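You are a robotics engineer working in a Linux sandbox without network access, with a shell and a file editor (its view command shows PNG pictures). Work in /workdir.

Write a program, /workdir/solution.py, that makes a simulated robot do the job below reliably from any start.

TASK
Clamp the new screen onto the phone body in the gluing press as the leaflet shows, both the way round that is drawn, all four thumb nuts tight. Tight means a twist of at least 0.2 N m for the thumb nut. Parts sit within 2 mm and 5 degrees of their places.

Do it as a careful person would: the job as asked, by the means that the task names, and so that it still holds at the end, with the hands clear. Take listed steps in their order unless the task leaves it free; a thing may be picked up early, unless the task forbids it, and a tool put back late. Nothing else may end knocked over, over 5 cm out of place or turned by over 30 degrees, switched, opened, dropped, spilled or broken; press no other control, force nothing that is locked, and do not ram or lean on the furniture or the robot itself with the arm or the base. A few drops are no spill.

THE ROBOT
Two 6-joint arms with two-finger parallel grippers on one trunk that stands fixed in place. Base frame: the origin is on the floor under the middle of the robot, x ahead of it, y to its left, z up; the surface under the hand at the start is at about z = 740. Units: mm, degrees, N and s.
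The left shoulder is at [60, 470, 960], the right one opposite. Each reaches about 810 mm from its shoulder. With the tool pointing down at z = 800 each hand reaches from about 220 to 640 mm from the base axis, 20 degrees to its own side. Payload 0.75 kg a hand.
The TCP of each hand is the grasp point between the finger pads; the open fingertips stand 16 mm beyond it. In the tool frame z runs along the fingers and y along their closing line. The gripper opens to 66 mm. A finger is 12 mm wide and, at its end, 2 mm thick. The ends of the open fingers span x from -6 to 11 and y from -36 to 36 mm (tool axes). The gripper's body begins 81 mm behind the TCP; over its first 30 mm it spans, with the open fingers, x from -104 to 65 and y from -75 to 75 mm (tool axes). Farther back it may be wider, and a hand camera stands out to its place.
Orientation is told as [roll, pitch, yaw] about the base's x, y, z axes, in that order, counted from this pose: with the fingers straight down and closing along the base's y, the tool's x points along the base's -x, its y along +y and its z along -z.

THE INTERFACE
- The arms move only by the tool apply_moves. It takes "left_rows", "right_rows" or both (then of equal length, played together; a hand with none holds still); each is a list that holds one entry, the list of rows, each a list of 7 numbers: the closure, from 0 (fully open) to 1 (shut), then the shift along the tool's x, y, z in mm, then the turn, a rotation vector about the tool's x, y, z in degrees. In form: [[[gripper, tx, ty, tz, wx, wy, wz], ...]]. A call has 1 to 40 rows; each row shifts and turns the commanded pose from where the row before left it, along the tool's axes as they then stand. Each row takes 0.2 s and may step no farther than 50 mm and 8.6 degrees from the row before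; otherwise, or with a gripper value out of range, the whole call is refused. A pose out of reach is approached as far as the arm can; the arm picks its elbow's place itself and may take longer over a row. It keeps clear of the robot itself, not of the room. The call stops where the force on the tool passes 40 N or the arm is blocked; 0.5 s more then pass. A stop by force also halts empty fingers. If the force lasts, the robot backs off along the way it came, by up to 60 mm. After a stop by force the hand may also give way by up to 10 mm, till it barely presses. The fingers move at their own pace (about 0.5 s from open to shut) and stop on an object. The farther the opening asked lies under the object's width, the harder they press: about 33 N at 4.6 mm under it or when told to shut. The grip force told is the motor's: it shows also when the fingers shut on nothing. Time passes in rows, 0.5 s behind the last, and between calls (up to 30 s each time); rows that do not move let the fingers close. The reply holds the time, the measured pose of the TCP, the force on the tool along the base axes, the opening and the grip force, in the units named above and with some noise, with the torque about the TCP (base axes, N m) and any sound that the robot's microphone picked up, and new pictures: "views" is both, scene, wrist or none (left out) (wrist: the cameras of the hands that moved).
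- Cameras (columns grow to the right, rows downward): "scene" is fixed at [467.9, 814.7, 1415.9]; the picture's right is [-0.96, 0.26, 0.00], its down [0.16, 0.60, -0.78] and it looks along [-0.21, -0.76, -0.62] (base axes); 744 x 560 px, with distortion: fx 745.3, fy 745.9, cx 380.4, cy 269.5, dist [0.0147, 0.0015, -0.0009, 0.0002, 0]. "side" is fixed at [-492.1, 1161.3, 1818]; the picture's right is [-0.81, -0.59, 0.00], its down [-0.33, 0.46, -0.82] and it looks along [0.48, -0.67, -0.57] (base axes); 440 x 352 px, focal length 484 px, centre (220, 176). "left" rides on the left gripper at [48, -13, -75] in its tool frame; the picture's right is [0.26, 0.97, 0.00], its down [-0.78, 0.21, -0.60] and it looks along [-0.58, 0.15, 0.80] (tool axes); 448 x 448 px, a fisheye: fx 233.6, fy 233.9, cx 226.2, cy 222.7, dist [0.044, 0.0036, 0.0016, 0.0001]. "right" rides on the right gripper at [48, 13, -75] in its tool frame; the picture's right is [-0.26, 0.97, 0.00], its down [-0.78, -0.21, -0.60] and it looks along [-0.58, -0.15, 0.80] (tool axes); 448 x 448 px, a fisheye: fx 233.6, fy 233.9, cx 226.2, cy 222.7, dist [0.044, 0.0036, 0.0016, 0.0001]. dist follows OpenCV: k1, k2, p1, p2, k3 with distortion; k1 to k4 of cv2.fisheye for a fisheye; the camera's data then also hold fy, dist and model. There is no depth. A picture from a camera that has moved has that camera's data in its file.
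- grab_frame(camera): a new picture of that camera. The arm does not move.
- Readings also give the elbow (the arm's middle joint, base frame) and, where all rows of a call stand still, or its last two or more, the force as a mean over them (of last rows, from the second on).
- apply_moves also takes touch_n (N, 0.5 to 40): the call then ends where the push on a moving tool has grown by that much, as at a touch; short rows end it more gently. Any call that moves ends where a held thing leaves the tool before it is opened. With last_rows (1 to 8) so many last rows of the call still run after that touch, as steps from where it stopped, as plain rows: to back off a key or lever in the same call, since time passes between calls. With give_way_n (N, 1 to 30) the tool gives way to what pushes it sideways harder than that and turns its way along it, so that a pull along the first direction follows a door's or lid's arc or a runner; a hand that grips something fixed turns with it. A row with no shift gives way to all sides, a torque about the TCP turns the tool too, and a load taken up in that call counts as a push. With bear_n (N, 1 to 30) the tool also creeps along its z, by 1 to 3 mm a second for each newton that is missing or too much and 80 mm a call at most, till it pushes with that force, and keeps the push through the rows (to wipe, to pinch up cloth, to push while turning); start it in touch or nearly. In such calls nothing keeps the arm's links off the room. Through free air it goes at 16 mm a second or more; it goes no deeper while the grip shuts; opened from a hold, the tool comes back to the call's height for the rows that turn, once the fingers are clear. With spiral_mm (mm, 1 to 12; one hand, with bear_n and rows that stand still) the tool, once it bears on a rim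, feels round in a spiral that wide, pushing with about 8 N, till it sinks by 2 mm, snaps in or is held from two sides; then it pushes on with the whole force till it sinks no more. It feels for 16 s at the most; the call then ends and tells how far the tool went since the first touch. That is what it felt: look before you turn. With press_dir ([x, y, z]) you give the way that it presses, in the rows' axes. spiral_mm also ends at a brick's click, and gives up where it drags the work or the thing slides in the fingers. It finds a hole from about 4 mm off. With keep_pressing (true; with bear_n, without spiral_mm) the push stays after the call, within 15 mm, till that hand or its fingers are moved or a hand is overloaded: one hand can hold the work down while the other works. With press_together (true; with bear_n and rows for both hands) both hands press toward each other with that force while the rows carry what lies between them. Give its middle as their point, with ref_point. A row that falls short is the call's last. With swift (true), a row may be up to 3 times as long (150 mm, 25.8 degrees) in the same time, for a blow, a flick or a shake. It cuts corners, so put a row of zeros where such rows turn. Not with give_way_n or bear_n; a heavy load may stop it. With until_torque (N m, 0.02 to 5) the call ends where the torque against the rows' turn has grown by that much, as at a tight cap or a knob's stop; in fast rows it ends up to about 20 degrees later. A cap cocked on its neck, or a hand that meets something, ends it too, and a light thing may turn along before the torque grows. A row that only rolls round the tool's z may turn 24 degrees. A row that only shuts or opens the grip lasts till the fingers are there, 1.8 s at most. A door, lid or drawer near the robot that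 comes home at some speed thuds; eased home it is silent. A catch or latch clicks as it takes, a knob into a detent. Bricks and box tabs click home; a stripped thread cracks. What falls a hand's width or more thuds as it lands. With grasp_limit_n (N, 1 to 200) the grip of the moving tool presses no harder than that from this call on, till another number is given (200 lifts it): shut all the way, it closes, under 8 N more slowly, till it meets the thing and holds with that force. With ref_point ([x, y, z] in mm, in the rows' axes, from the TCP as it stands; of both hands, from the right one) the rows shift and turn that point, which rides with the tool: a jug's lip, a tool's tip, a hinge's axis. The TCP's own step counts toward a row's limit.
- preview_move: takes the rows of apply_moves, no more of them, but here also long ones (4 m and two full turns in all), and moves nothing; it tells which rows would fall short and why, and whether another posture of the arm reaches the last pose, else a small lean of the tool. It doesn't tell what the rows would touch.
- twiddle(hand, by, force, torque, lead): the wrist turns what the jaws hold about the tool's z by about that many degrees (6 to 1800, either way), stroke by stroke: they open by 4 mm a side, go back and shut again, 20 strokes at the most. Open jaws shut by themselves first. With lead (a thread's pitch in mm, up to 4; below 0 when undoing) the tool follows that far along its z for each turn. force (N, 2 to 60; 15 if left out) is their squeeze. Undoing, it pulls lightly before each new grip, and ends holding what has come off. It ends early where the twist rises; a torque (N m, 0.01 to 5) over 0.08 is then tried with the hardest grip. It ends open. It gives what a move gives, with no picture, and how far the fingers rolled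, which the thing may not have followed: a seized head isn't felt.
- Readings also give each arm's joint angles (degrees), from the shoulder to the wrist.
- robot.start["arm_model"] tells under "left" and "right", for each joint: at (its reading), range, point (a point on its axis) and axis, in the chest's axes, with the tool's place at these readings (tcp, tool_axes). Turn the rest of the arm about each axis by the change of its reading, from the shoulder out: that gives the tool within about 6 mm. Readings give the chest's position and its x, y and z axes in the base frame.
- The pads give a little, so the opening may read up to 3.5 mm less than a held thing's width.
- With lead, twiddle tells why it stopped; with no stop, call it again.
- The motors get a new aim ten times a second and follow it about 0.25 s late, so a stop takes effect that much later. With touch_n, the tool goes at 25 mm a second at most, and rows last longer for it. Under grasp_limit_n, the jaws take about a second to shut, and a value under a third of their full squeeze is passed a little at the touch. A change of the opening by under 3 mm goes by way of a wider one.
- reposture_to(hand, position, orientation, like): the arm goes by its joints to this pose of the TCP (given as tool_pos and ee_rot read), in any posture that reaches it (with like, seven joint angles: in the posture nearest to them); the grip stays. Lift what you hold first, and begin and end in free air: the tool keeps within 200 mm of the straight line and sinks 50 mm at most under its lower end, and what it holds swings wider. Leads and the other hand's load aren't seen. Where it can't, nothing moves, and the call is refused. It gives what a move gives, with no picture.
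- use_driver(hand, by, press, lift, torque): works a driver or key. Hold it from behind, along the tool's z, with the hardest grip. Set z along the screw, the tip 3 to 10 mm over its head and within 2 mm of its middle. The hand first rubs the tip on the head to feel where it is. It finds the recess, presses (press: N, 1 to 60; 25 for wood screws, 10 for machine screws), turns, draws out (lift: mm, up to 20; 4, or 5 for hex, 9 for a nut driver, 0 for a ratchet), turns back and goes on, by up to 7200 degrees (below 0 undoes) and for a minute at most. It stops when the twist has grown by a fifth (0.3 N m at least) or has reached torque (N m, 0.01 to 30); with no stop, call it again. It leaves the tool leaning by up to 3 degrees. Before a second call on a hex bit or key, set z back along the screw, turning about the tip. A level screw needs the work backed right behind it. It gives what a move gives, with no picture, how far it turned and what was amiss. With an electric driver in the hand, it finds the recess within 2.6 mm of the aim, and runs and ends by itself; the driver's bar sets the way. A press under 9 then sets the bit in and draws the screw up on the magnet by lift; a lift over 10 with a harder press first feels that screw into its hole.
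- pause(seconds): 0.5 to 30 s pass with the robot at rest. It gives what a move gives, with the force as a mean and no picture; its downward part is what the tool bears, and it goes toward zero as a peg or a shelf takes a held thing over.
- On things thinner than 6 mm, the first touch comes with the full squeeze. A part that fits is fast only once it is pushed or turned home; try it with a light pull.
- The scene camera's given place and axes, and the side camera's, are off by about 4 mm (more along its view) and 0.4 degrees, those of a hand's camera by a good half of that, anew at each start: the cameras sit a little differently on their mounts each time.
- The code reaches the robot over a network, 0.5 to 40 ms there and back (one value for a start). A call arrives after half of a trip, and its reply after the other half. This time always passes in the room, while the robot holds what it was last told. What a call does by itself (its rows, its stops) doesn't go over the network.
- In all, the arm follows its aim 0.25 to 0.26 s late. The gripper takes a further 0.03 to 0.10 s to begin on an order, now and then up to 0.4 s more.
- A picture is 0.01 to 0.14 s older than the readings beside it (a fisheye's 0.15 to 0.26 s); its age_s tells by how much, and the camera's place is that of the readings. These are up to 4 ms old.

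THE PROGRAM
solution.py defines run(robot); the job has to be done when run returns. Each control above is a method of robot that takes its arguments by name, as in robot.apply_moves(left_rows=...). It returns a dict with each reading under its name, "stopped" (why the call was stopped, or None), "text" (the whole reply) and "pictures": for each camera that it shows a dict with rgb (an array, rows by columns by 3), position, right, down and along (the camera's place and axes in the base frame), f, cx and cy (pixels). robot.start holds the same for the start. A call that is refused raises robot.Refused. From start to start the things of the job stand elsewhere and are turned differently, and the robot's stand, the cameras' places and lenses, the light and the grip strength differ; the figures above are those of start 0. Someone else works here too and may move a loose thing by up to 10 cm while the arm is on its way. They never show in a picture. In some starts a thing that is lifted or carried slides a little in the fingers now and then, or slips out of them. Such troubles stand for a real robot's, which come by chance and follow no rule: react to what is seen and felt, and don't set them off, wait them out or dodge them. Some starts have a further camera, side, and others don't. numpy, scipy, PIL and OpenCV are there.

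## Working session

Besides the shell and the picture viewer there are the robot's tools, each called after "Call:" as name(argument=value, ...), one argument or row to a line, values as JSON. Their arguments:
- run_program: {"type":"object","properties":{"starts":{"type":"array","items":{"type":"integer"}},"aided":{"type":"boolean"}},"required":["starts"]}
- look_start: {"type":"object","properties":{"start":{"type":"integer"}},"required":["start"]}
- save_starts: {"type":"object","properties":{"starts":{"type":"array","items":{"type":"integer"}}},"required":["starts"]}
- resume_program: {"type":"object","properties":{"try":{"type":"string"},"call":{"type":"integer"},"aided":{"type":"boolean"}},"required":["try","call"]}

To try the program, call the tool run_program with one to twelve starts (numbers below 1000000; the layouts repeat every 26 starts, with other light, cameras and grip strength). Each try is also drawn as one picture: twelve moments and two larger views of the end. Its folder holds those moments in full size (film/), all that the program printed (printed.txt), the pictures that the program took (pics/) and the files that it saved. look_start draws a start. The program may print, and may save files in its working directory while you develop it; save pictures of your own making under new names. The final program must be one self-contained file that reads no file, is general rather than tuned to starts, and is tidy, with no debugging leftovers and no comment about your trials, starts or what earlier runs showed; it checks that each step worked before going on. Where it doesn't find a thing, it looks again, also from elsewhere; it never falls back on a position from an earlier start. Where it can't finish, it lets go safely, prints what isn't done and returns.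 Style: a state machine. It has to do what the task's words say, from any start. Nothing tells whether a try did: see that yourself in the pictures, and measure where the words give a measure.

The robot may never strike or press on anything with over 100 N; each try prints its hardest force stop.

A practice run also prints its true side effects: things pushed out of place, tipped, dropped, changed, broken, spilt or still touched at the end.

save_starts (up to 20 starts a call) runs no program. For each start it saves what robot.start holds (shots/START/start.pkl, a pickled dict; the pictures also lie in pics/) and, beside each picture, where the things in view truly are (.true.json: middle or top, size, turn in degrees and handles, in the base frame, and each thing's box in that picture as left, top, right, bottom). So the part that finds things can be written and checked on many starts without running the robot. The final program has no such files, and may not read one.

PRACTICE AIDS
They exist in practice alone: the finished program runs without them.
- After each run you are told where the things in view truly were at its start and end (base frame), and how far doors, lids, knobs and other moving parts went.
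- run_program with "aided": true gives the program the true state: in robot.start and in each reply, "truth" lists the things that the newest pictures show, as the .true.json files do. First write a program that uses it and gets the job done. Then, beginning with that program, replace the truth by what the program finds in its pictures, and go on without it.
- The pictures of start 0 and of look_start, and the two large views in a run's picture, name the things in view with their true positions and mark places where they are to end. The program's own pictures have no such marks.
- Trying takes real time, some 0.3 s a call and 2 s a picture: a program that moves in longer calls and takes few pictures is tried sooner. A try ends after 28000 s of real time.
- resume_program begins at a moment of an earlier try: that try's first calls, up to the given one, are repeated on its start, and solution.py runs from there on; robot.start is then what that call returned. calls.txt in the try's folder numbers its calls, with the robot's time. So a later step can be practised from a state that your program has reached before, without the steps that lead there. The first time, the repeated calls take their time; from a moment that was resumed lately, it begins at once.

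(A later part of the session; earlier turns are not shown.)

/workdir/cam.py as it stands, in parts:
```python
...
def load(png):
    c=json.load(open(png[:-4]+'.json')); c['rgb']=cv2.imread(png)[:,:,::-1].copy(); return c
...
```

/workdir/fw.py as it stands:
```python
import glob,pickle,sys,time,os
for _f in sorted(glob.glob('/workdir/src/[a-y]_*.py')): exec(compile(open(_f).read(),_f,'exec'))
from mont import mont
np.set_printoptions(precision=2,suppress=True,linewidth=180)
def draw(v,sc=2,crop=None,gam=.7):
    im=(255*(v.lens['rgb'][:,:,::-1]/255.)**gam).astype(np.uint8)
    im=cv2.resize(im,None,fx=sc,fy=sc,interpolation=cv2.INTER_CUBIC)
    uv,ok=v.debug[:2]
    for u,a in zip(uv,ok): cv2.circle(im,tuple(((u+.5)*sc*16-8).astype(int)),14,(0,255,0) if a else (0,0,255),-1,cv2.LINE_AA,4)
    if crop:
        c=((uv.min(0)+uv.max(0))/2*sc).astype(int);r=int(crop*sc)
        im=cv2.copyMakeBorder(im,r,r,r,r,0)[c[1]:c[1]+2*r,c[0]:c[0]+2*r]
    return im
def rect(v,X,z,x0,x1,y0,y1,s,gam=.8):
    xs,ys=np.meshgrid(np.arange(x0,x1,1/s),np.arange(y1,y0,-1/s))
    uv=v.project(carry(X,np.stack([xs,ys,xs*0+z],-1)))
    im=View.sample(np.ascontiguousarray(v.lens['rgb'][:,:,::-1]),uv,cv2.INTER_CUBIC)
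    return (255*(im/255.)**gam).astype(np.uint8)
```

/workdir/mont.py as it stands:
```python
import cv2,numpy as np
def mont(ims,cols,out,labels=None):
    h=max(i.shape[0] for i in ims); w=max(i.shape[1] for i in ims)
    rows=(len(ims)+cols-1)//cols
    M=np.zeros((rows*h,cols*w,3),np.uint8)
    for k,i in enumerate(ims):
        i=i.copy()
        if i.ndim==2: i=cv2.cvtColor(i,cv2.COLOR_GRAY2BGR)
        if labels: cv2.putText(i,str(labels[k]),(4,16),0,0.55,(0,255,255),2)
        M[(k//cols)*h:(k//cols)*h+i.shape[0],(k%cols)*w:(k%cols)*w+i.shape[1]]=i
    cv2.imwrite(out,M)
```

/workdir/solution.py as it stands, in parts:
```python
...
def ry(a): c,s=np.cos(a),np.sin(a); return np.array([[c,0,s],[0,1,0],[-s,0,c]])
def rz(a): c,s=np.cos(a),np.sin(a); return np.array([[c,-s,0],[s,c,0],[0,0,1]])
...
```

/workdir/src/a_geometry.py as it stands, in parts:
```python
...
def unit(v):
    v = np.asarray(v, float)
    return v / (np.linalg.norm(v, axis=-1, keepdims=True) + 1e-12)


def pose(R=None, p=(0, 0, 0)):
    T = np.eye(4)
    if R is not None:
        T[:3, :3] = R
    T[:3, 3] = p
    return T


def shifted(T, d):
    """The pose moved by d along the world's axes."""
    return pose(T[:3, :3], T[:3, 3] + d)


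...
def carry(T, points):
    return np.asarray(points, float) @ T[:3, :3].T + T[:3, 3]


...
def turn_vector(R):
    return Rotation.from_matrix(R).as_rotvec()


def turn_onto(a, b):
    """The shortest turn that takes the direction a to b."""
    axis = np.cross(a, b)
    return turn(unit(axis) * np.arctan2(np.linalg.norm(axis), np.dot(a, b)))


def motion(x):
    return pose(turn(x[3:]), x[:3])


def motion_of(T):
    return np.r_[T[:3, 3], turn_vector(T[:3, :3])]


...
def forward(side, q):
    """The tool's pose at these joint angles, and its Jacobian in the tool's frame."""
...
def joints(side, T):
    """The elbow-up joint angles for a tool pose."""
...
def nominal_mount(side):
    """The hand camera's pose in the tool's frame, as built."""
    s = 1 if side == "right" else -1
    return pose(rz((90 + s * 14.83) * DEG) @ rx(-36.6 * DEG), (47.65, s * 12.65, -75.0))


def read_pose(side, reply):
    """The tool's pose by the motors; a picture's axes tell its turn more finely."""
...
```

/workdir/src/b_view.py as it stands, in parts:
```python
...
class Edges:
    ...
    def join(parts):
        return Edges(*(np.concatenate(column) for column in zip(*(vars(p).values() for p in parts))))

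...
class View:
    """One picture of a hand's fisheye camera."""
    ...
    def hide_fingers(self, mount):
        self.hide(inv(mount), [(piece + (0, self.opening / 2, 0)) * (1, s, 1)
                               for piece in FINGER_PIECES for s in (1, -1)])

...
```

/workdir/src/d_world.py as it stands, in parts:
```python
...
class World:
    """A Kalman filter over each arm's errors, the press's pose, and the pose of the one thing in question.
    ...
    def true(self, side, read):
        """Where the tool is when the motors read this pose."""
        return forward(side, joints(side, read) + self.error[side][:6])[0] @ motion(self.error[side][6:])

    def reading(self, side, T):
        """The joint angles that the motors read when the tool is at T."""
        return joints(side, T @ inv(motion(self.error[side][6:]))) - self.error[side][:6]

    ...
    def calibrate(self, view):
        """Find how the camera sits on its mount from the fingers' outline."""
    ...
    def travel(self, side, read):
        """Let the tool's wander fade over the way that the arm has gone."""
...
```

View /workdir/v/a.png

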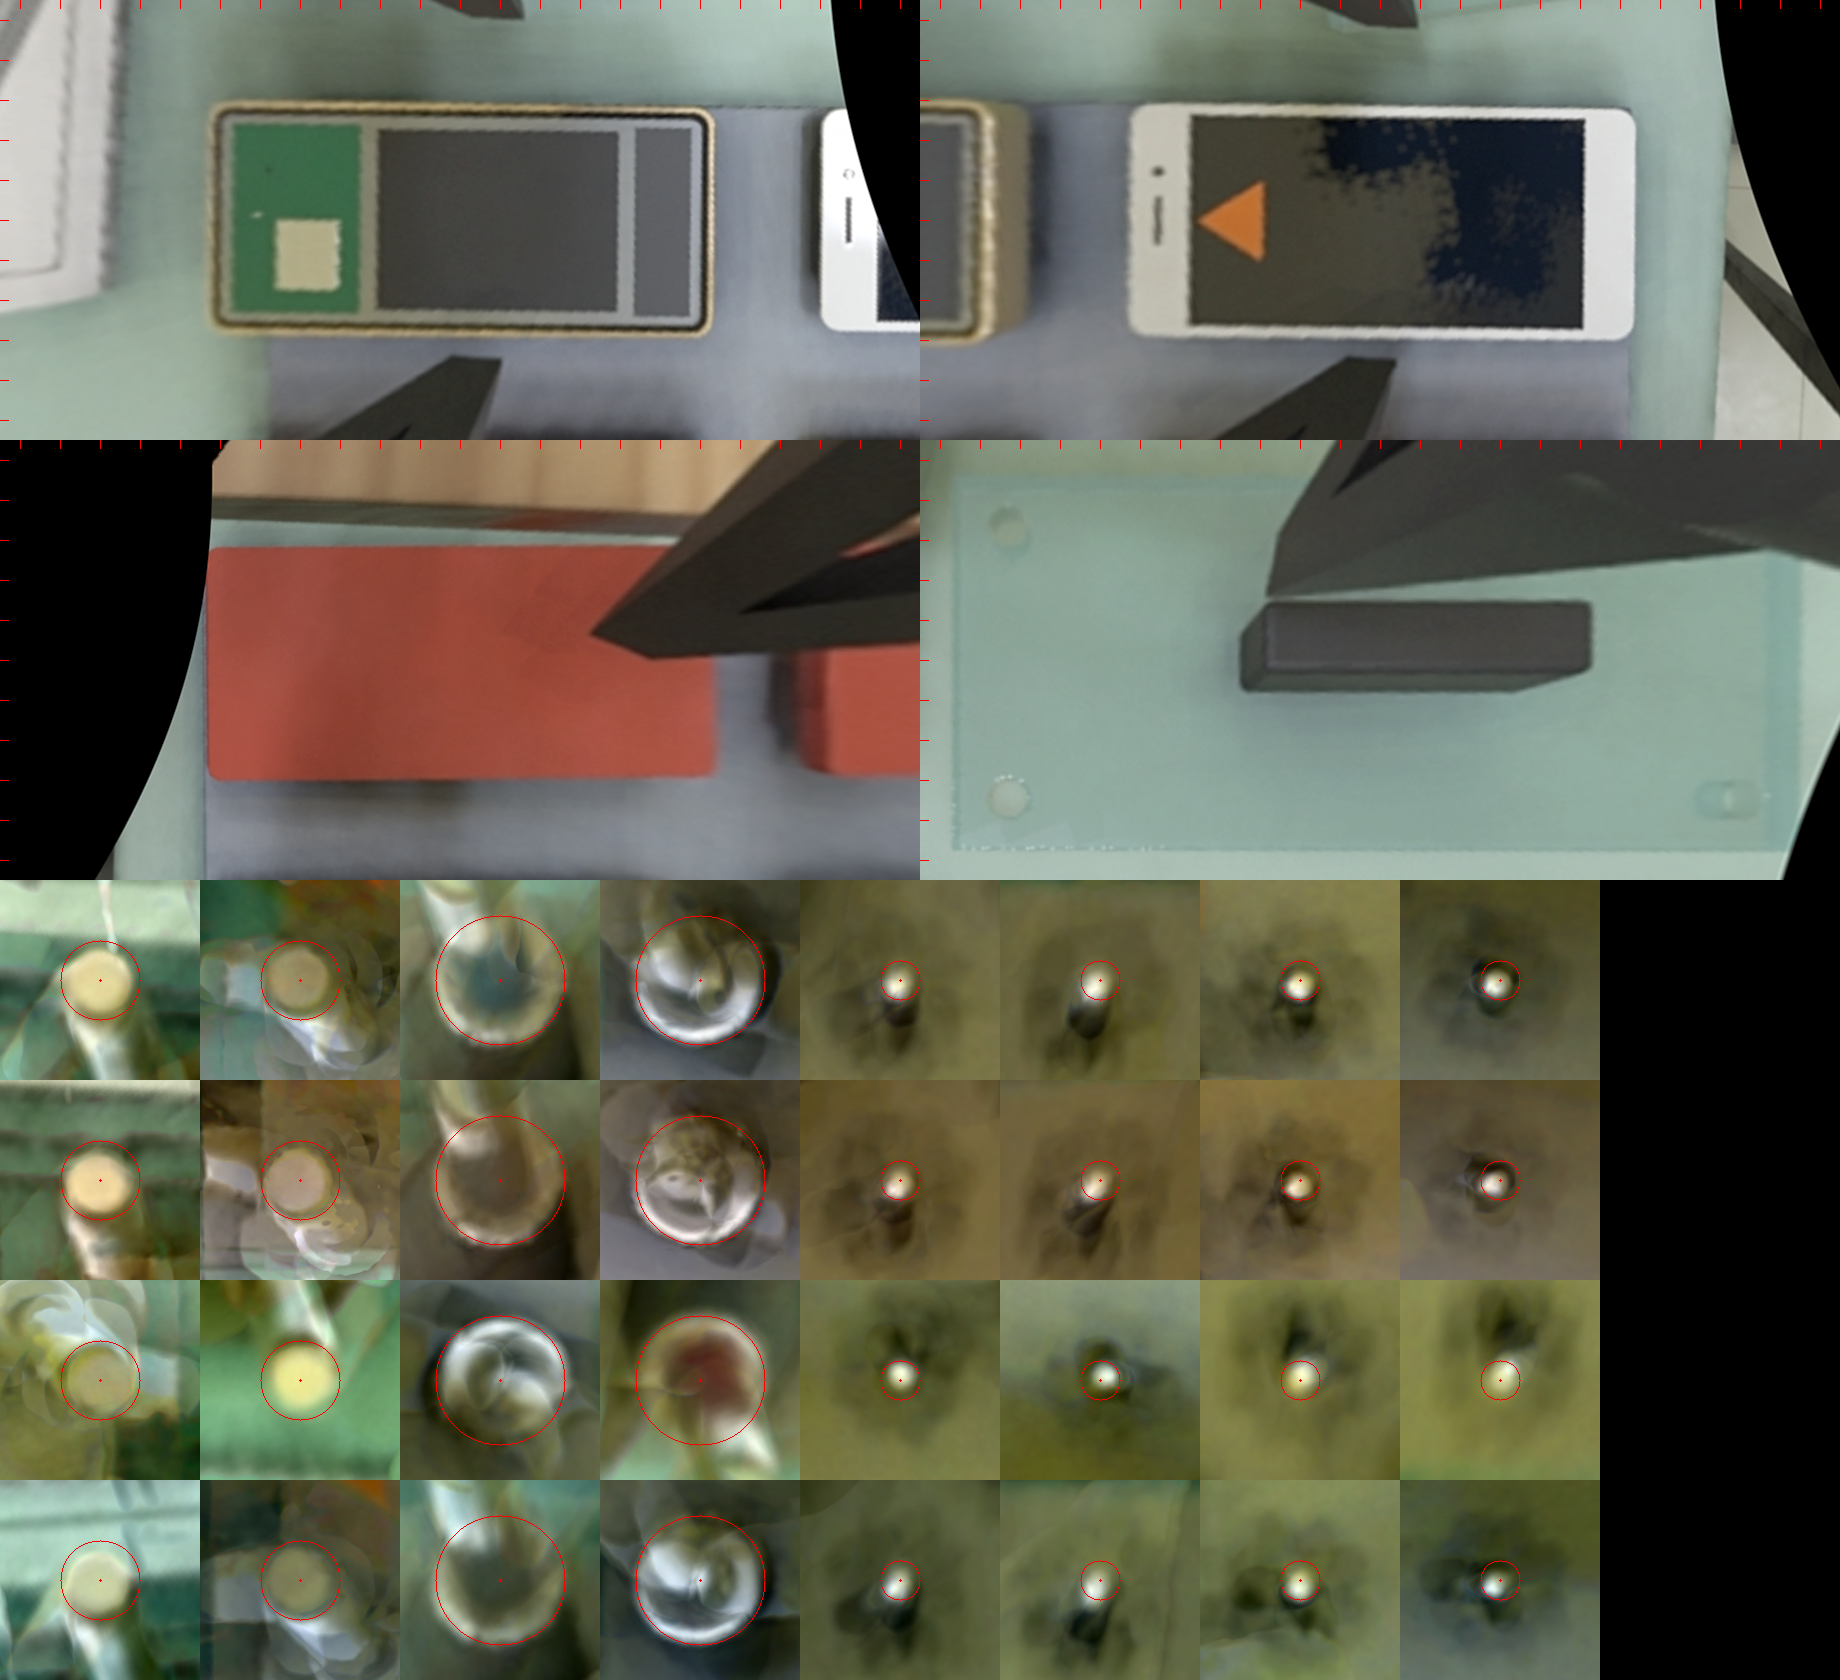

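```bash
cd /workdir; ls runs/006_start0 runs/006_start0/pics; cat runs/006_start0/calls.txt | cut -c1-200; df -h /workdir | tail -1; du -sh runs/*; cat > t22.py <<'E'
exec(open('fw.py').read())
import json
S={}
for st in range(40):
  s=pickle.load(open(f'shots/{st}/start.pkl','rb'))
  for h in HANDS:
    v=View(h,s);v.hide_fingers(nominal_mount(h))
    T=json.load(open(f'shots/{st}/pics/000_{h}.true.json'));T=T if isinstance(T,list) else T['things']
    c=v.colour[v.free>0];tab=c[(c[:,1]>7)&(c[:,1]<32)&(c[:,0]>35)&(c[:,2]>0)&(c[:,2]<25)];ref=np.median(tab,0);S.setdefault('table',[]).append(ref)
    for t in T:
      if 'box' not in t: continue
      x0,y0,x1,y1=t['box'];x0=max(x0,0);y0=max(y0,0)
      if v.free[y0:y1,x0:x1].size==0 or v.free[y0:y1,x0:x1].mean()<.97: continue
      c=v.colour[y0:y1,x0:x1].reshape(-1,3).copy();c[:,0]/=ref[0]/100;c[:,1:]-=ref[1:]
      def top(name,k,f):
        i=np.argsort(-k)[:max(3,int(len(k)*f))];S.setdefault(name,[]).append(np.median(c[i],0))
      n=t['name']
      if n=='corner block': top(n,-c[:,0],.4)
      if n=='thumb nut': top(n,c[:,2],.4)
      if n=='nylon washer': top(n,c[:,0],.3)
      if n=='silicone pad': top(n,-c[:,1],.3)
      if n=='phone body': top(n,c[:,1],.07)
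      if n=='new screen': top('tri',-c[:,1],.008);top('white',c[:,0],.08)
      if n=='press base': top('btri',-c[:,1],.005)
      if n=='pressure plate': top(n,-c[:,0],.03)
for k,a in S.items(): a=np.array(a);print(k,len(a),'min',a.min(0),'5%',np.percentile(a,5,0),'med',np.median(a,0),'95',np.percentile(a,95,0),'max',a.max(0))
E
python t22.py
```

```text
runs/006_start0:
calls.txt
film
film.png
log.pkl
moves.txt
pics
printed.txt
solution.py

runs/006_start0/pics:
000_left.json
000_left.png
000_right.json
000_right.png
000_scene.json
000_scene.png
000_side.json
000_side.png
002_left.json
002_left.png
004_left.json
004_left.png
005_left.json
005_left.png
005_scene.json
005_scene.png
006_scene.json
006_scene.png
007_scene.json
007_scene.png
008_scene.json
008_scene.png
009_scene.json
009_scene.png
011_left.json
011_left.png
011_scene.json
011_scene.png
1 2.0 s apply_moves
2 5.4 s apply_moves
3 6.7 s apply_moves
4 8.7 s apply_moves
5 10.7 s apply_moves
6 12.7 s apply_moves
7 14.6 s apply_moves
8 16.2 s apply_moves
9 18.3 s apply_moves
10 19.9 s apply_moves
/dev/vda        252G  1.9G   80G   3% /
19M	runs/003_start0
6.3M	runs/004_start0
6.4M	runs/004_start1
38M	runs/005_start0
38M	runs/005_start13
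38M	runs/005_start3
38M	runs/005_start8
19M	runs/006_start0
table 80 min [44.73  8.4   2.35] 5% [47.44 10.96  4.14] med [58.88 15.41 10.23] 95 [74.74 20.53 14.47] max [81.31 21.86 16.12]
corner block 198 min [ 20.34 -16.82 -13.92] 5% [ 23.82 -11.7  -11.87] med [34.42 -9.73 -8.02] 95 [42.31 -5.13 -0.7 ] max [62.94 -2.65  3.8 ]
nylon washer 250 min [ 99.91 -30.92 -12.55] 5% [117.32 -17.44  -8.12] med [134.38 -14.51  -4.2 ] 95 [158.52 -12.78  -0.27] max [171.29  -0.81  17.08]
silicone pad 37 min [ 56.79 -99.4   11.18] 5% [ 58.14 -98.24  11.54] med [ 63.07 -95.72  12.92] 95 [ 68.72 -92.17  15.17] max [ 69.54 -91.71  15.94]
tri 41 min [  26.28 -102.57    6.82] 5% [  41.2  -100.9     8.07] med [ 63.15 -95.31  13.61] 95 [ 69.41 -75.8   15.22] max [ 85.03 -69.55  56.98]
white 41 min [123.95 -17.07 -13.57] 5% [130.9  -16.28 -10.42] med [143.62 -13.18  -7.02] 95 [153.6  -11.87  -4.29] max [168.78 -10.98  -4.07]
pressure plate 31 min [ 20.64 -17.33 -10.1 ] 5% [ 24.   -13.34  -9.69] med [ 41.28 -11.68  -6.6 ] 95 [47.24 -8.31  1.86] max [48.61 -3.75  5.86]
thumb nut 107 min [ 60.31 -39.91   2.77] 5% [ 67.79 -38.76  31.81] med [ 81.8  -35.88  74.  ] 95 [120.98 -24.92  87.04] max [156.99  -1.86  91.23]
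phone body 23 min [49.31 38.65 25.88] 5% [50.15 39.6  26.85] med [56.2  50.53 29.7 ] 95 [60.48 58.88 32.72] max [61.72 60.53 34.41]
```

```bash
cd /workdir/src && cat > g_arm.py <<'E'


# ---------------------------------------------------------------- moving an arm

def way(side, start, goal, n):
    """Poses on the straight way, easing in and out; the wrist rolls within its range."""
    roll = joints(side, start)[5], joints(side, goal)[5]
    for k in range(1, n + 1):
        s = k / n
        s = 0.3 * s + 0.7 * s * s * (3 - 2 * s)
        T = pose(turn_onto(start[:3, 2], unit(start[:3, 2] * (1 - s) + goal[:3, 2] * s)) @ start[:3, :3],
                 start[:3, 3] * (1 - s) + goal[:3, 3] * s)
        yield T @ pose(rz(roll[0] * (1 - s) + roll[1] * s - joints(side, T)[5]))


class Arm:
    """One arm.  Its joints stick, so each is led by what it has been seen to lag in that direction."""
    CAUTION = np.array([1.5, 12.0, 5.0, 1.0, 1.0, 0.2]) / DEG

    def __init__(self, robot, side, world):
        self.robot, self.side, self.world = robot, side, world
        self.lag = np.array([[-0.13, -1.35, -0.35, -0.1, -0.25, -0.12], [0.13, 0.3, 0.55, 0.25, 0.15, 0.12]]) * DEG
        self.closure = 0.0
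        self.take(robot.start)
        self.command, self.in_step = self.read, False

    @property
    def tool(self):
        return self.world.true(self.side, self.read)

    def take(self, reply):
        self.reply = reply
        self.read = read_pose(self.side, reply)
        self.opening = reply[self.side + "_opening"]
        self.world.travel(self.side, self.read)
        return reply

    def call(self, name, **arguments):
        """A control that leaves the commanded pose unknown."""
        self.take(getattr(self.robot, name)(hand=self.side, **arguments))
        self.command, self.in_step = self.read, False
        return self.reply

    def get_in_step(self):
        """In free air, make the commanded pose known again."""
        if not self.in_step:
            rpy = Rotation.from_matrix(self.command[:3, :3] @ DOWN).as_euler("xyz", degrees=True)
            self.take(self.robot.reposture_to(hand=self.side, position=self.command[:3, 3].tolist(),
                                              orientation=rpy.tolist(), like=self.reply[self.side + "_joint angles"]))
            self.in_step = True

    def send(self, poses, look=False, **options):
        """Command these poses in turn; tells whether the arm got through them."""
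        rows, last = [], self.command
        for T in poses:
            step = motion_of(inv(last) @ T)
            n = int(max(np.linalg.norm(step[:3]) / 48, np.linalg.norm(step[3:]) / (8.4 * DEG))) + 1
            for k in range(1, n + 1):
                here = last @ motion(step * k / n)
                move = motion_of(inv(rows[-1][0] if rows else last) @ here)
                rows.append((here, [self.closure, *move[:3].tolist(), *(move[3:] / DEG).tolist()]))
            last = T
        for first in range(0, len(rows), 40):
            batch = rows[first:first + 40]
            views = "wrist" if look and first + 40 >= len(rows) else "none"
            self.take(self.robot.apply_moves(**{self.side + "_rows": [[row for _, row in batch]]}, views=views, **options))
            self.command = batch[-1][0]
            if self.reply["stopped"]:
                note(self.side, "stopped:", self.reply["stopped"])  # DEV
                self.command, self.in_step = self.read, False
                return False
        return True

    def move(self, *goals, speed=200.0, look=False, learn=True):
        """Go by these poses; speed is the greatest in mm/s."""
        side = self.side
        start, q = self.tool, joints(side, self.read)
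        first, lead = q, joints(side, self.command) - q
        anchor, heading, poses = q.copy(), np.zeros(6), []
        for goal in goals:
            swing = max(np.arccos(min(1.0, start[:3, 2] @ goal[:3, 2])), np.abs(joints(side, goal) - joints(side, start))[5])
            n = int(1.35 * max(np.linalg.norm(goal[:3, 3] - start[:3, 3]) / (0.2 * speed), swing / (8 * DEG))) + 1
            for T in way(side, start, goal, n):
                q = self.world.reading(side, T)
                moved = np.abs(q - anchor) > 0.15 * DEG
                heading[moved], anchor[moved] = np.sign(q - anchor)[moved], q[moved]
                lead = np.where(heading > 0, self.lag[1], np.where(heading < 0, self.lag[0], lead))
                poses.append(forward(side, q + lead)[0])
            start = goal
        done = self.send(poses + poses[-1:] * (2 if look else 1), look)
        if done and learn and self.in_step:
            seen = joints(side, self.command) - joints(side, self.read)
            for j in np.flatnonzero((np.abs(q - first) > 1.5 * DEG) & (heading == np.sign(q - first))):
                k = int(heading[j] > 0)
                self.lag[k, j] += 0.3 * np.clip(seen[j] - self.lag[k, j], -DEG, DEG)
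        return done

    def miss(self, goal, point):
        """The shift of a point of the tool, and the turn, that are left to the goal (world axes)."""
        tool = self.tool
        return np.r_[carry(goal, point) - carry(tool, point), turn_vector(goal[:3, :3] @ tool[:3, :3].T)]

    def nudge(self, goal, point, weights, look=False):
        """One small correction, by the joints that stick least; weights are per mm and per degree."""
        q = joints(self.side, self.read)
        R, J = self.tool[:3, :3], forward(self.side, q)[1]
        J = np.vstack([R @ (J[:3] + np.cross(J[3:].T, point).T), R @ J[3:]])
        w = np.array(weights) / [1, 1, 1, DEG, DEG, DEG]
        step = np.linalg.lstsq(np.vstack([J * w[:, None], np.diag(0.3 * self.CAUTION)]),
                               np.r_[self.miss(goal, point) * w, np.zeros(6)], rcond=None)[0]
        old = joints(self.side, self.command)
        new = np.where(step > 0, np.maximum(old + 0.8 * step, q + step + self.lag[1] - 0.05 * DEG),
                       np.minimum(old + 0.8 * step, q + step + self.lag[0] + 0.05 * DEG))
        new = np.where(np.linalg.norm(J * w[:, None], axis=0) * np.abs(step) > 0.2, new, old)
        return self.send([forward(self.side, (old + new) / 2)[0]] + [forward(self.side, new)[0]] * (2 if look else 1), look)

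    def settle(self, goal, point, across=0.7, height=2.0, lean=1.5, yaw=1.0, tries=6):
        """Correct till the point is within these bounds (mm, degrees) of where the goal puts it."""
        bounds = np.array([across, across, height, lean, lean, yaw])
        for attempt in range(tries + 1):
            miss = self.miss(goal, point) / [1, 1, 1, DEG, DEG, DEG] / bounds
            worst = max(np.hypot(*miss[:2]), abs(miss[2]), np.hypot(*miss[3:5]), abs(miss[5]))
            note("   settle", attempt, miss * bounds, detail=True)  # DEV
            if worst <= 1 or attempt == tries or not self.nudge(goal, point, 1.5 / bounds):
                return worst <= 1

    def jaws(self, opening, look=False, **options):
        """Open or shut to this width."""
        self.closure = float(np.clip(1 - opening / WIDE, 0, 1))
        return self.send([self.command] * (3 if look else 2), look, **options)

    def view(self):
        """The hand camera's picture of the present moment."""
        if self.side not in self.reply["pictures"]:
            self.take(self.robot.grab_frame(camera=self.side))
        return View(self.side, self.reply)
E
cd /workdir; cat > dev.py <<'E'


# ======== development hooks
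import pickle, time, os
np.set_printoptions(precision=2, suppress=True, linewidth=200)
_DEV = {"n": 0, "clock": 0.0, "t0": time.process_time()}


def note(*a, detail=False, show=False):
    s = "%d %.0fs " % (_DEV["n"], _DEV["clock"]) + " ".join("%.2f" % x if isinstance(x, float) else str(x) for x in a)
    with open("notes.txt", "a") as f:
        f.write(s + "\n")
    if show:
        print(s)


def keep(tag, **data):
    with open("keep.pkl", "ab") as f:
        pickle.dump((tag, _DEV["n"], data), f)


class Logged:
    def __init__(self, robot):
        self._r = robot
        self.start = robot.start
        self.Refused = robot.Refused
        self._log("start", {}, robot.start)

    def _log(self, name, kw, o):
        d = {k: v for k, v in o.items() if k != "pictures"}
        d["pictures"] = {k: dict({a: b for a, b in p.items() if a != "rgb"}, png=cv2.imencode(".png", p["rgb"])[1]) for k, p in o["pictures"].items()}
        d["call"] = (name, kw)
        _DEV["clock"] = o.get("clock", _DEV["clock"])
        with open("log.pkl", "ab") as f:
            pickle.dump(d, f)

    def __getattr__(self, name):
        def call(**kw):
            o = getattr(self._r, name)(**kw)
            _DEV["n"] += 1
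            self._log(name, kw, o)
            return o
        return call


_run = run


def run(robot):
    try:
        _run(Logged(robot))
    finally:
        print("cpu %.0f s" % (time.process_time() - _DEV["t0"]))
E
cat >> fw.py <<'E'
def note(*a,**k): pass
def keep(*a,**k): pass
def stream(p):
    out=[]
    with open(p,'rb') as f:
        while True:
            try: out.append(pickle.load(f))
            except (EOFError,pickle.UnpicklingError): return out
def unpack(o):
    for p in o['pictures'].values():
        if 'rgb' not in p: p['rgb']=cv2.imdecode(p['png'],1)
    return o
def log(run): return stream(glob.glob(f'/workdir/runs/{run}')[0]+'/log.pkl')
E
cat > build.sh <<'E'
#!/bin/bash
# build.sh [experiment file]: dev build; build.sh final: strips dev lines
cd /workdir
if [ "$1" = final ]; then cat src/[a-z]_*.py | grep -v '# DEV' > solution.py
else cat src/[a-z]_*.py $1 dev.py > solution.py; fi
python -m pyflakes solution.py 2>/dev/null; python -c "import ast;ast.parse(open('solution.py').read())"
E
chmod +x build.sh
cat > exp.py <<'E'
def hand_pose(p,yaw=0,tilt=0): return pose(rz(yaw*DEG)@ry(-tilt*DEG)@DOWN,p)
def run(robot):
    W=World();A={h:Arm(robot,h,W) for h in HANDS}
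    for h in HANDS:
        W.calibrate(View(h,robot.start));A[h].get_in_step();note(A[h].reply['text'])
    A['left'].move(hand_pose((300,330,960)))
    for h,s in (('right',-1),('left',1)):
        a=A[h]
        for p,t in (((330,s*230,930),0),((430,s*230,920),18),((400,s*60,920),10),((320,s*80,920),0)):
            T=hand_pose(p,0,t);a.move(T,look=True);note(h,a.miss(T,TIP)/[1,1,1,DEG,DEG,DEG],a.lag/DEG)
        if robot.start['clock']==0:
          for p in ((430,s*100,830),(380,s*60,830),(330,s*200,830),(440,s*150,830)):
            T=hand_pose(p,0,0);a.move(shifted(T,30*UP),T);note('settled',a.settle(T,TIP))
            T=shifted(T,-8*UP);a.move(T,speed=20);note('down',a.miss(T,TIP)/[1,1,1,DEG,DEG,DEG])
        o=robot.grab_frame(camera=h);note(o.keys())
        a.move(hand_pose((300,s*330,960)))
E
./build.sh exp.py
```

```text
(no output)
```

Call:
run_program(
  starts=[2,4,9,12,14,22,24,30],
)

```text
start 2: the program ran to its end; ended at 81 s after 63 calls; force stops 0; side effects: none; picture: runs/007_start2/film.png
truly, at the start (base frame, mm): press base middle [490.0, 118.0, 767.0], turned -97.0 degrees; corner block middle [292.0, -166.0, 753.0], turned -11.0 degrees; nylon washer middle [331.0, -112.0, 755.0], turned -90.0 degrees; corner block middle [421.0, -52.0, 753.0], turned 173.0 degrees; nylon washer middle [397.0, -112.0, 755.0], turned -90.0 degrees; corner block middle [362.0, -32.0, 753.0], turned -9.0 degrees; nylon washer middle [463.0, -112.0, 755.0], turned -90.0 degrees; corner block middle [557.0, -31.0, 753.0], turned -16.0 degrees; nylon washer middle [529.0, -112.0, 755.0], turned -90.0 degrees; silicone pad middle [338.0, 379.0, 755.0], turned 1.0 degrees; silicone pad middle [492.0, 381.0, 755.0], turned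 1.0 degrees; phone body middle [493.0, 291.0, 757.0], turned -179.0 degrees; new screen middle [339.0, 289.0, 754.0], turned -179.0 degrees; pressure plate middle [333.0, 123.0, 756.0], turned -87.0 degrees; thumb nut middle [446.0, -154.0, 752.0], turned 13.0 degrees; thumb nut middle [498.0, -207.0, 747.0], turned -95.0 degrees
truly, at the end (base frame, mm): press base middle [490.0, 118.0, 767.0], turned -97.0 degrees; corner block middle [292.0, -166.0, 753.0], turned -11.0 degrees; nylon washer middle [331.0, -112.0, 755.0], turned -90.0 degrees; corner block middle [421.0, -52.0, 753.0], turned 173.0 degrees; nylon washer middle [397.0, -112.0, 755.0], turned -90.0 degrees; corner block middle [362.0, -32.0, 753.0], turned -9.0 degrees; nylon washer middle [463.0, -112.0, 755.0], turned -90.0 degrees; corner block middle [557.0, -31.0, 753.0], turned -16.0 degrees; nylon washer middle [529.0, -112.0, 755.0], turned -90.0 degrees; silicone pad middle [338.0, 379.0, 755.0], turned 1.0 degrees; silicone pad middle [492.0, 381.0, 755.0], turned 1.0 degrees; phone body middle [493.0, 291.0, 757.0], turned -179.0 degrees; new screen middle [339.0, 289.0, 754.0], turned -179.0 degrees; pressure plate middle [333.0, 123.0, 756.0], turned -87.0 degrees; thumb nut middle [446.0, -154.0, 752.0], turned 13.0 degrees; thumb nut middle [498.0, -207.0, 747.0], turned -95.0 degrees
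cpu 1 s

start 4: the program ran to its end; ended at 77 s after 58 calls; force stops 0; side effects: none; picture: runs/007_start4/film.png
truly, at the start (base frame, mm): press base middle [500.0, 18.0, 767.0], turned -72.0 degrees; corner block middle [309.0, -254.0, 753.0], turned 26.0 degrees; nylon washer middle [331.0, -212.0, 755.0], turned -90.0 degrees; corner block middle [451.0, -153.0, 753.0], turned 160.0 degrees; nylon washer middle [397.0, -212.0, 755.0], turned -90.0 degrees; corner block middle [618.0, -307.0, 748.0], turned -62.0 degrees; nylon washer middle [463.0, -212.0, 755.0], turned -90.0 degrees; corner block middle [631.0, -247.0, 748.0], turned 178.0 degrees; nylon washer middle [529.0, -212.0, 755.0], turned -90.0 degrees; silicone pad middle [358.0, 275.0, 755.0], turned 0.0 degrees; silicone pad middle [512.0, 275.0, 755.0], turned 0.0 degrees; phone body middle [512.0, 185.0, 757.0], turned -180.0 degrees; new screen middle [358.0, 185.0, 754.0], turned -180.0 degrees; pressure plate middle [334.0, 31.0, 756.0], turned -92.0 degrees; thumb nut middle [379.0, -257.0, 752.0], turned 90.0 degrees; thumb nut middle [474.0, -291.0, 747.0], turned -58.0 degrees
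truly, at the end (base frame, mm): press base middle [500.0, 18.0, 767.0], turned -72.0 degrees; corner block middle [309.0, -254.0, 753.0], turned 26.0 degrees; nylon washer middle [331.0, -212.0, 755.0], turned -90.0 degrees; corner block middle [451.0, -153.0, 753.0], turned 160.0 degrees; nylon washer middle [397.0, -212.0, 755.0], turned -90.0 degrees; corner block middle [618.0, -307.0, 748.0], turned -62.0 degrees; nylon washer middle [463.0, -212.0, 755.0], turned -90.0 degrees; corner block middle [631.0, -247.0, 748.0], turned 178.0 degrees; nylon washer middle [529.0, -212.0, 755.0], turned -90.0 degrees; silicone pad middle [358.0, 275.0, 755.0], turned 0.0 degrees; silicone pad middle [512.0, 275.0, 755.0], turned 0.0 degrees; phone body middle [512.0, 185.0, 757.0], turned -180.0 degrees; new screen middle [358.0, 185.0, 754.0], turned -180.0 degrees; pressure plate middle [334.0, 31.0, 756.0], turned -92.0 degrees; thumb nut middle [379.0, -257.0, 752.0], turned 90.0 degrees; thumb nut middle [474.0, -291.0, 747.0], turned -58.0 degrees
cpu 1 s

start 9: the program ran to its end; ended at 82 s after 64 calls; force stops 0; side effects: none; picture: runs/007_start9/film.png
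truly, at the start (base frame, mm): press base middle [523.0, 175.0, 767.0], turned -94.0 degrees; corner block middle [309.0, -7.0, 753.0], turned 129.0 degrees; nylon washer middle [331.0, -62.0, 755.0], turned -90.0 degrees; corner block middle [382.0, -19.0, 753.0], turned 46.0 degrees; nylon washer middle [397.0, -62.0, 755.0], turned -90.0 degrees; corner block middle [465.0, -1.0, 753.0], turned 90.0 degrees; nylon washer middle [463.0, -62.0, 755.0], turned -90.0 degrees; corner block middle [541.0, 10.0, 753.0], turned -95.0 degrees; nylon washer middle [529.0, -62.0, 755.0], turned -90.0 degrees; silicone pad middle [356.0, 426.0, 755.0], turned 0.0 degrees; silicone pad middle [510.0, 426.0, 755.0], turned 0.0 degrees; phone body middle [511.0, 336.0, 757.0], turned -180.0 degrees; new screen middle [357.0, 336.0, 754.0], turned -180.0 degrees; pressure plate middle [348.0, 158.0, 756.0], turned -104.0 degrees; thumb nut middle [330.0, -147.0, 747.0], turned 68.0 degrees; thumb nut middle [504.0, -155.0, 747.0], turned -90.0 degrees
truly, at the end (base frame, mm): press base middle [523.0, 175.0, 767.0], turned -94.0 degrees; corner block middle [309.0, -7.0, 753.0], turned 129.0 degrees; nylon washer middle [331.0, -62.0, 755.0], turned -90.0 degrees; corner block middle [382.0, -19.0, 753.0], turned 46.0 degrees; nylon washer middle [397.0, -62.0, 755.0], turned -90.0 degrees; corner block middle [465.0, -1.0, 753.0], turned 90.0 degrees; nylon washer middle [463.0, -62.0, 755.0], turned -90.0 degrees; corner block middle [541.0, 10.0, 753.0], turned -95.0 degrees; nylon washer middle [529.0, -62.0, 755.0], turned -90.0 degrees; silicone pad middle [356.0, 426.0, 755.0], turned 0.0 degrees; silicone pad middle [510.0, 426.0, 755.0], turned 0.0 degrees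; phone body middle [511.0, 336.0, 757.0], turned -180.0 degrees; new screen middle [357.0, 336.0, 754.0], turned -180.0 degrees; pressure plate middle [348.0, 158.0, 756.0], turned -104.0 degrees; thumb nut middle [330.0, -147.0, 747.0], turned 68.0 degrees; thumb nut middle [504.0, -155.0, 747.0], turned -90.0 degrees
cpu 1 s

start 12: the program ran to its end; ended at 76 s after 58 calls; force stops 0; side effects: none; picture: runs/007_start12/film.png
truly, at the start (base frame, mm): press base middle [484.0, -29.0, 767.0], turned -89.0 degrees; corner block middle [300.0, -207.0, 753.0], turned 22.0 degrees; nylon washer middle [323.0, -284.0, 755.0], turned -80.0 degrees; corner block middle [427.0, -180.0, 753.0], turned -84.0 degrees; nylon washer middle [388.0, -272.0, 755.0], turned -80.0 degrees; corner block middle [601.0, -352.0, 748.0], turned 142.0 degrees; nylon washer middle [453.0, -261.0, 755.0], turned -80.0 degrees; corner block middle [317.0, -330.0, 753.0], turned 147.0 degrees; nylon washer middle [518.0, -250.0, 755.0], turned -80.0 degrees; silicone pad middle [358.0, 225.0, 755.0], turned 0.0 degrees; silicone pad middle [512.0, 225.0, 755.0], turned 0.0 degrees; phone body middle [512.0, 135.0, 757.0], turned -180.0 degrees; new screen middle [358.0, 135.0, 754.0], turned -180.0 degrees; pressure plate middle [343.0, -19.0, 756.0], turned -93.0 degrees; thumb nut middle [573.0, -189.0, 747.0], turned -173.0 degrees; thumb nut middle [473.0, -328.0, 750.0], turned 26.0 degrees
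truly, at the end (base frame, mm): press base middle [484.0, -29.0, 767.0], turned -89.0 degrees; corner block middle [300.0, -207.0, 753.0], turned 22.0 degrees; nylon washer middle [323.0, -284.0, 755.0], turned -80.0 degrees; corner block middle [427.0, -180.0, 753.0], turned -84.0 degrees; nylon washer middle [388.0, -272.0, 755.0], turned -80.0 degrees; corner block middle [601.0, -352.0, 748.0], turned 142.0 degrees; nylon washer middle [453.0, -261.0, 755.0], turned -80.0 degrees; corner block middle [317.0, -330.0, 753.0], turned 147.0 degrees; nylon washer middle [518.0, -250.0, 755.0], turned -80.0 degrees; silicone pad middle [358.0, 225.0, 755.0], turned 0.0 degrees; silicone pad middle [512.0, 225.0, 755.0], turned 0.0 degrees; phone body middle [512.0, 135.0, 757.0], turned -180.0 degrees; new screen middle [358.0, 135.0, 754.0], turned -180.0 degrees; pressure plate middle [302.0, -45.0, 756.0], turned -92.0 degrees; thumb nut middle [573.0, -189.0, 747.0], turned -173.0 degrees; thumb nut middle [473.0, -328.0, 750.0], turned 26.0 degrees
cpu 1 s

start 14: the program ran to its end; ended at 71 s after 52 calls; force stops 0; side effects: none; picture: runs/007_start14/film.png
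truly, at the start (base frame, mm): press base middle [566.0, 7.0, 767.0], turned -88.0 degrees; corner block middle [403.0, -133.0, 753.0], turned -55.0 degrees; nylon washer middle [381.0, -212.0, 755.0], turned -90.0 degrees; corner block middle [685.0, -308.0, 748.0], turned 19.0 degrees; nylon washer middle [447.0, -212.0, 755.0], turned -90.0 degrees; corner block middle [507.0, -259.0, 753.0], turned -141.0 degrees; nylon washer middle [513.0, -212.0, 755.0], turned -90.0 degrees; corner block middle [581.0, -148.0, 753.0], turned -180.0 degrees; nylon washer middle [579.0, -212.0, 755.0], turned -90.0 degrees; silicone pad middle [395.0, 277.0, 755.0], turned 1.0 degrees; silicone pad middle [549.0, 279.0, 755.0], turned 1.0 degrees; phone body middle [550.0, 189.0, 757.0], turned -179.0 degrees; new screen middle [396.0, 187.0, 754.0], turned -179.0 degrees; pressure plate middle [424.0, 32.0, 756.0], turned -91.0 degrees; thumb nut middle [454.0, -138.0, 752.0], turned 163.0 degrees; thumb nut middle [415.0, -290.0, 747.0], turned 139.0 degrees
truly, at the end (base frame, mm): press base middle [566.0, 7.0, 767.0], turned -88.0 degrees; corner block middle [403.0, -133.0, 753.0], turned -55.0 degrees; nylon washer middle [381.0, -212.0, 755.0], turned -90.0 degrees; corner block middle [685.0, -308.0, 748.0], turned 19.0 degrees; nylon washer middle [447.0, -212.0, 755.0], turned -90.0 degrees; corner block middle [507.0, -259.0, 753.0], turned -141.0 degrees; nylon washer middle [513.0, -212.0, 755.0], turned -90.0 degrees; corner block middle [581.0, -148.0, 753.0], turned -180.0 degrees; nylon washer middle [579.0, -212.0, 755.0], turned -90.0 degrees; silicone pad middle [395.0, 277.0, 755.0], turned 1.0 degrees; silicone pad middle [549.0, 279.0, 755.0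], turned 1.0 degrees; phone body middle [550.0, 189.0, 757.0], turned -179.0 degrees; new screen middle [396.0, 187.0, 754.0], turned -179.0 degrees; pressure plate middle [424.0, 32.0, 756.0], turned -91.0 degrees; thumb nut middle [454.0, -138.0, 752.0], turned 163.0 degrees; thumb nut middle [415.0, -290.0, 747.0], turned 139.0 degrees
cpu 1 s

start 22: the program ran to its end; ended at 69 s after 49 calls; force stops 0; side effects: none; picture: runs/007_start22/film.png
truly, at the start (base frame, mm): press base middle [453.0, 64.0, 767.0], turned -76.0 degrees; corner block middle [280.0, -258.0, 748.0], turned -74.0 degrees; nylon washer middle [281.0, -162.0, 755.0], turned -90.0 degrees; corner block middle [638.0, -206.0, 748.0], turned -16.0 degrees; nylon washer middle [347.0, -162.0, 755.0], turned -90.0 degrees; corner block middle [441.0, -96.0, 753.0], turned 64.0 degrees; nylon washer middle [413.0, -162.0, 755.0], turned -90.0 degrees; corner block middle [565.0, -205.0, 748.0], turned 125.0 degrees; nylon washer middle [479.0, -162.0, 755.0], turned -90.0 degrees; silicone pad middle [284.0, 324.0, 755.0], turned 3.0 degrees; silicone pad middle [438.0, 332.0, 755.0], turned 3.0 degrees; phone body middle [443.0, 242.0, 757.0], turned -177.0 degrees; new screen middle [289.0, 234.0, 754.0], turned -177.0 degrees; pressure plate middle [296.0, 51.0, 756.0], turned -88.0 degrees; thumb nut middle [262.0, -109.0, 752.0], turned 39.0 degrees; thumb nut middle [454.0, -248.0, 747.0], turned 20.0 degrees
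truly, at the end (base frame, mm): press base middle [453.0, 64.0, 767.0], turned -76.0 degrees; corner block middle [280.0, -258.0, 748.0], turned -74.0 degrees; nylon washer middle [281.0, -162.0, 755.0], turned -90.0 degrees; corner block middle [638.0, -206.0, 748.0], turned -16.0 degrees; nylon washer middle [347.0, -162.0, 755.0], turned -90.0 degrees; corner block middle [441.0, -96.0, 753.0], turned 64.0 degrees; nylon washer middle [413.0, -162.0, 755.0], turned -90.0 degrees; corner block middle [565.0, -205.0, 748.0], turned 125.0 degrees; nylon washer middle [479.0, -162.0, 755.0], turned -90.0 degrees; silicone pad middle [284.0, 324.0, 755.0], turned 3.0 degrees; silicone pad middle [438.0, 332.0, 755.0], turned 3.0 degrees; phone body middle [443.0, 242.0, 757.0], turned -177.0 degrees; new screen middle [289.0, 234.0, 754.0], turned -177.0 degrees; pressure plate middle [296.0, 51.0, 756.0], turned -88.0 degrees; thumb nut middle [262.0, -109.0, 752.0], turned 39.0 degrees; thumb nut middle [454.0, -248.0, 747.0], turned 20.0 degrees
cpu 1 s

start 24: the program ran to its end; ended at 69 s after 50 calls; force stops 0; side effects: none; picture: runs/007_start24/film.png
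truly, at the start (base frame, mm): press base middle [431.0, 118.0, 767.0], turned -90.0 degrees; corner block middle [269.0, -52.0, 753.0], turned 66.0 degrees; nylon washer middle [285.0, -119.0, 755.0], turned -90.0 degrees; corner block middle [272.0, -167.0, 753.0], turned 89.0 degrees; nylon washer middle [351.0, -119.0, 755.0], turned -90.0 degrees; corner block middle [346.0, -72.0, 753.0], turned 85.0 degrees; nylon washer middle [417.0, -120.0, 755.0], turned -90.0 degrees; corner block middle [459.0, -80.0, 753.0], turned -168.0 degrees; nylon washer middle [483.0, -120.0, 755.0], turned -90.0 degrees; silicone pad middle [305.0, 369.0, 755.0], turned 4.0 degrees; silicone pad middle [458.0, 379.0, 755.0], turned 4.0 degrees; phone body middle [465.0, 290.0, 757.0], turned -176.0 degrees; new screen middle [311.0, 279.0, 754.0], turned -176.0 degrees; pressure plate middle [270.0, 92.0, 756.0], turned -88.0 degrees; thumb nut middle [333.0, -188.0, 750.0], turned 153.0 degrees; thumb nut middle [659.0, -161.0, 747.0], turned 78.0 degrees
truly, at the end (base frame, mm): press base middle [431.0, 118.0, 767.0], turned -90.0 degrees; corner block middle [269.0, -52.0, 753.0], turned 66.0 degrees; nylon washer middle [285.0, -119.0, 755.0], turned -90.0 degrees; corner block middle [272.0, -167.0, 753.0], turned 89.0 degrees; nylon washer middle [351.0, -119.0, 755.0], turned -90.0 degrees; corner block middle [346.0, -72.0, 753.0], turned 85.0 degrees; nylon washer middle [417.0, -120.0, 755.0], turned -90.0 degrees; corner block middle [459.0, -80.0, 753.0], turned -168.0 degrees; nylon washer middle [483.0, -120.0, 755.0], turned -90.0 degrees; silicone pad middle [305.0, 369.0, 755.0], turned 4.0 degrees; silicone pad middle [458.0, 379.0, 755.0], turned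 4.0 degrees; phone body middle [465.0, 290.0, 757.0], turned -176.0 degrees; new screen middle [311.0, 279.0, 754.0], turned -176.0 degrees; pressure plate middle [270.0, 92.0, 756.0], turned -88.0 degrees; thumb nut middle [333.0, -188.0, 750.0], turned 153.0 degrees; thumb nut middle [659.0, -161.0, 747.0], turned 78.0 degrees
cpu 1 s

start 30: the program ran to its end; ended at 77 s after 56 calls; force stops 0; side effects: none; picture: runs/007_start30/film.png
truly, at the start (base frame, mm): press base middle [500.0, 18.0, 767.0], turned -72.0 degrees; corner block middle [309.0, -254.0, 753.0], turned 26.0 degrees; nylon washer middle [331.0, -212.0, 755.0], turned -90.0 degrees; corner block middle [451.0, -153.0, 753.0], turned 160.0 degrees; nylon washer middle [397.0, -212.0, 755.0], turned -90.0 degrees; corner block middle [618.0, -307.0, 748.0], turned -62.0 degrees; nylon washer middle [463.0, -212.0, 755.0], turned -90.0 degrees; corner block middle [631.0, -247.0, 748.0], turned 178.0 degrees; nylon washer middle [529.0, -212.0, 755.0], turned -90.0 degrees; silicone pad middle [358.0, 275.0, 755.0], turned 0.0 degrees; silicone pad middle [512.0, 275.0, 755.0], turned 0.0 degrees; phone body middle [512.0, 185.0, 757.0], turned -180.0 degrees; new screen middle [358.0, 185.0, 754.0], turned -180.0 degrees; pressure plate middle [334.0, 31.0, 756.0], turned -92.0 degrees; thumb nut middle [379.0, -257.0, 752.0], turned 90.0 degrees; thumb nut middle [474.0, -291.0, 747.0], turned -58.0 degrees
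truly, at the end (base frame, mm): press base middle [500.0, 18.0, 767.0], turned -72.0 degrees; corner block middle [309.0, -254.0, 753.0], turned 26.0 degrees; nylon washer middle [331.0, -212.0, 755.0], turned -90.0 degrees; corner block middle [451.0, -153.0, 753.0], turned 160.0 degrees; nylon washer middle [397.0, -212.0, 755.0], turned -90.0 degrees; corner block middle [618.0, -307.0, 748.0], turned -62.0 degrees; nylon washer middle [463.0, -212.0, 755.0], turned -90.0 degrees; corner block middle [631.0, -247.0, 748.0], turned 178.0 degrees; nylon washer middle [529.0, -212.0, 755.0], turned -90.0 degrees; silicone pad middle [358.0, 275.0, 755.0], turned 0.0 degrees; silicone pad middle [512.0, 275.0, 755.0], turned 0.0 degrees; phone body middle [512.0, 185.0, 757.0], turned -180.0 degrees; new screen middle [358.0, 185.0, 754.0], turned -180.0 degrees; pressure plate middle [334.0, 31.0, 756.0], turned -92.0 degrees; thumb nut middle [379.0, -257.0, 752.0], turned 90.0 degrees; thumb nut middle [474.0, -291.0, 747.0], turned -58.0 degrees
cpu 1 s
```

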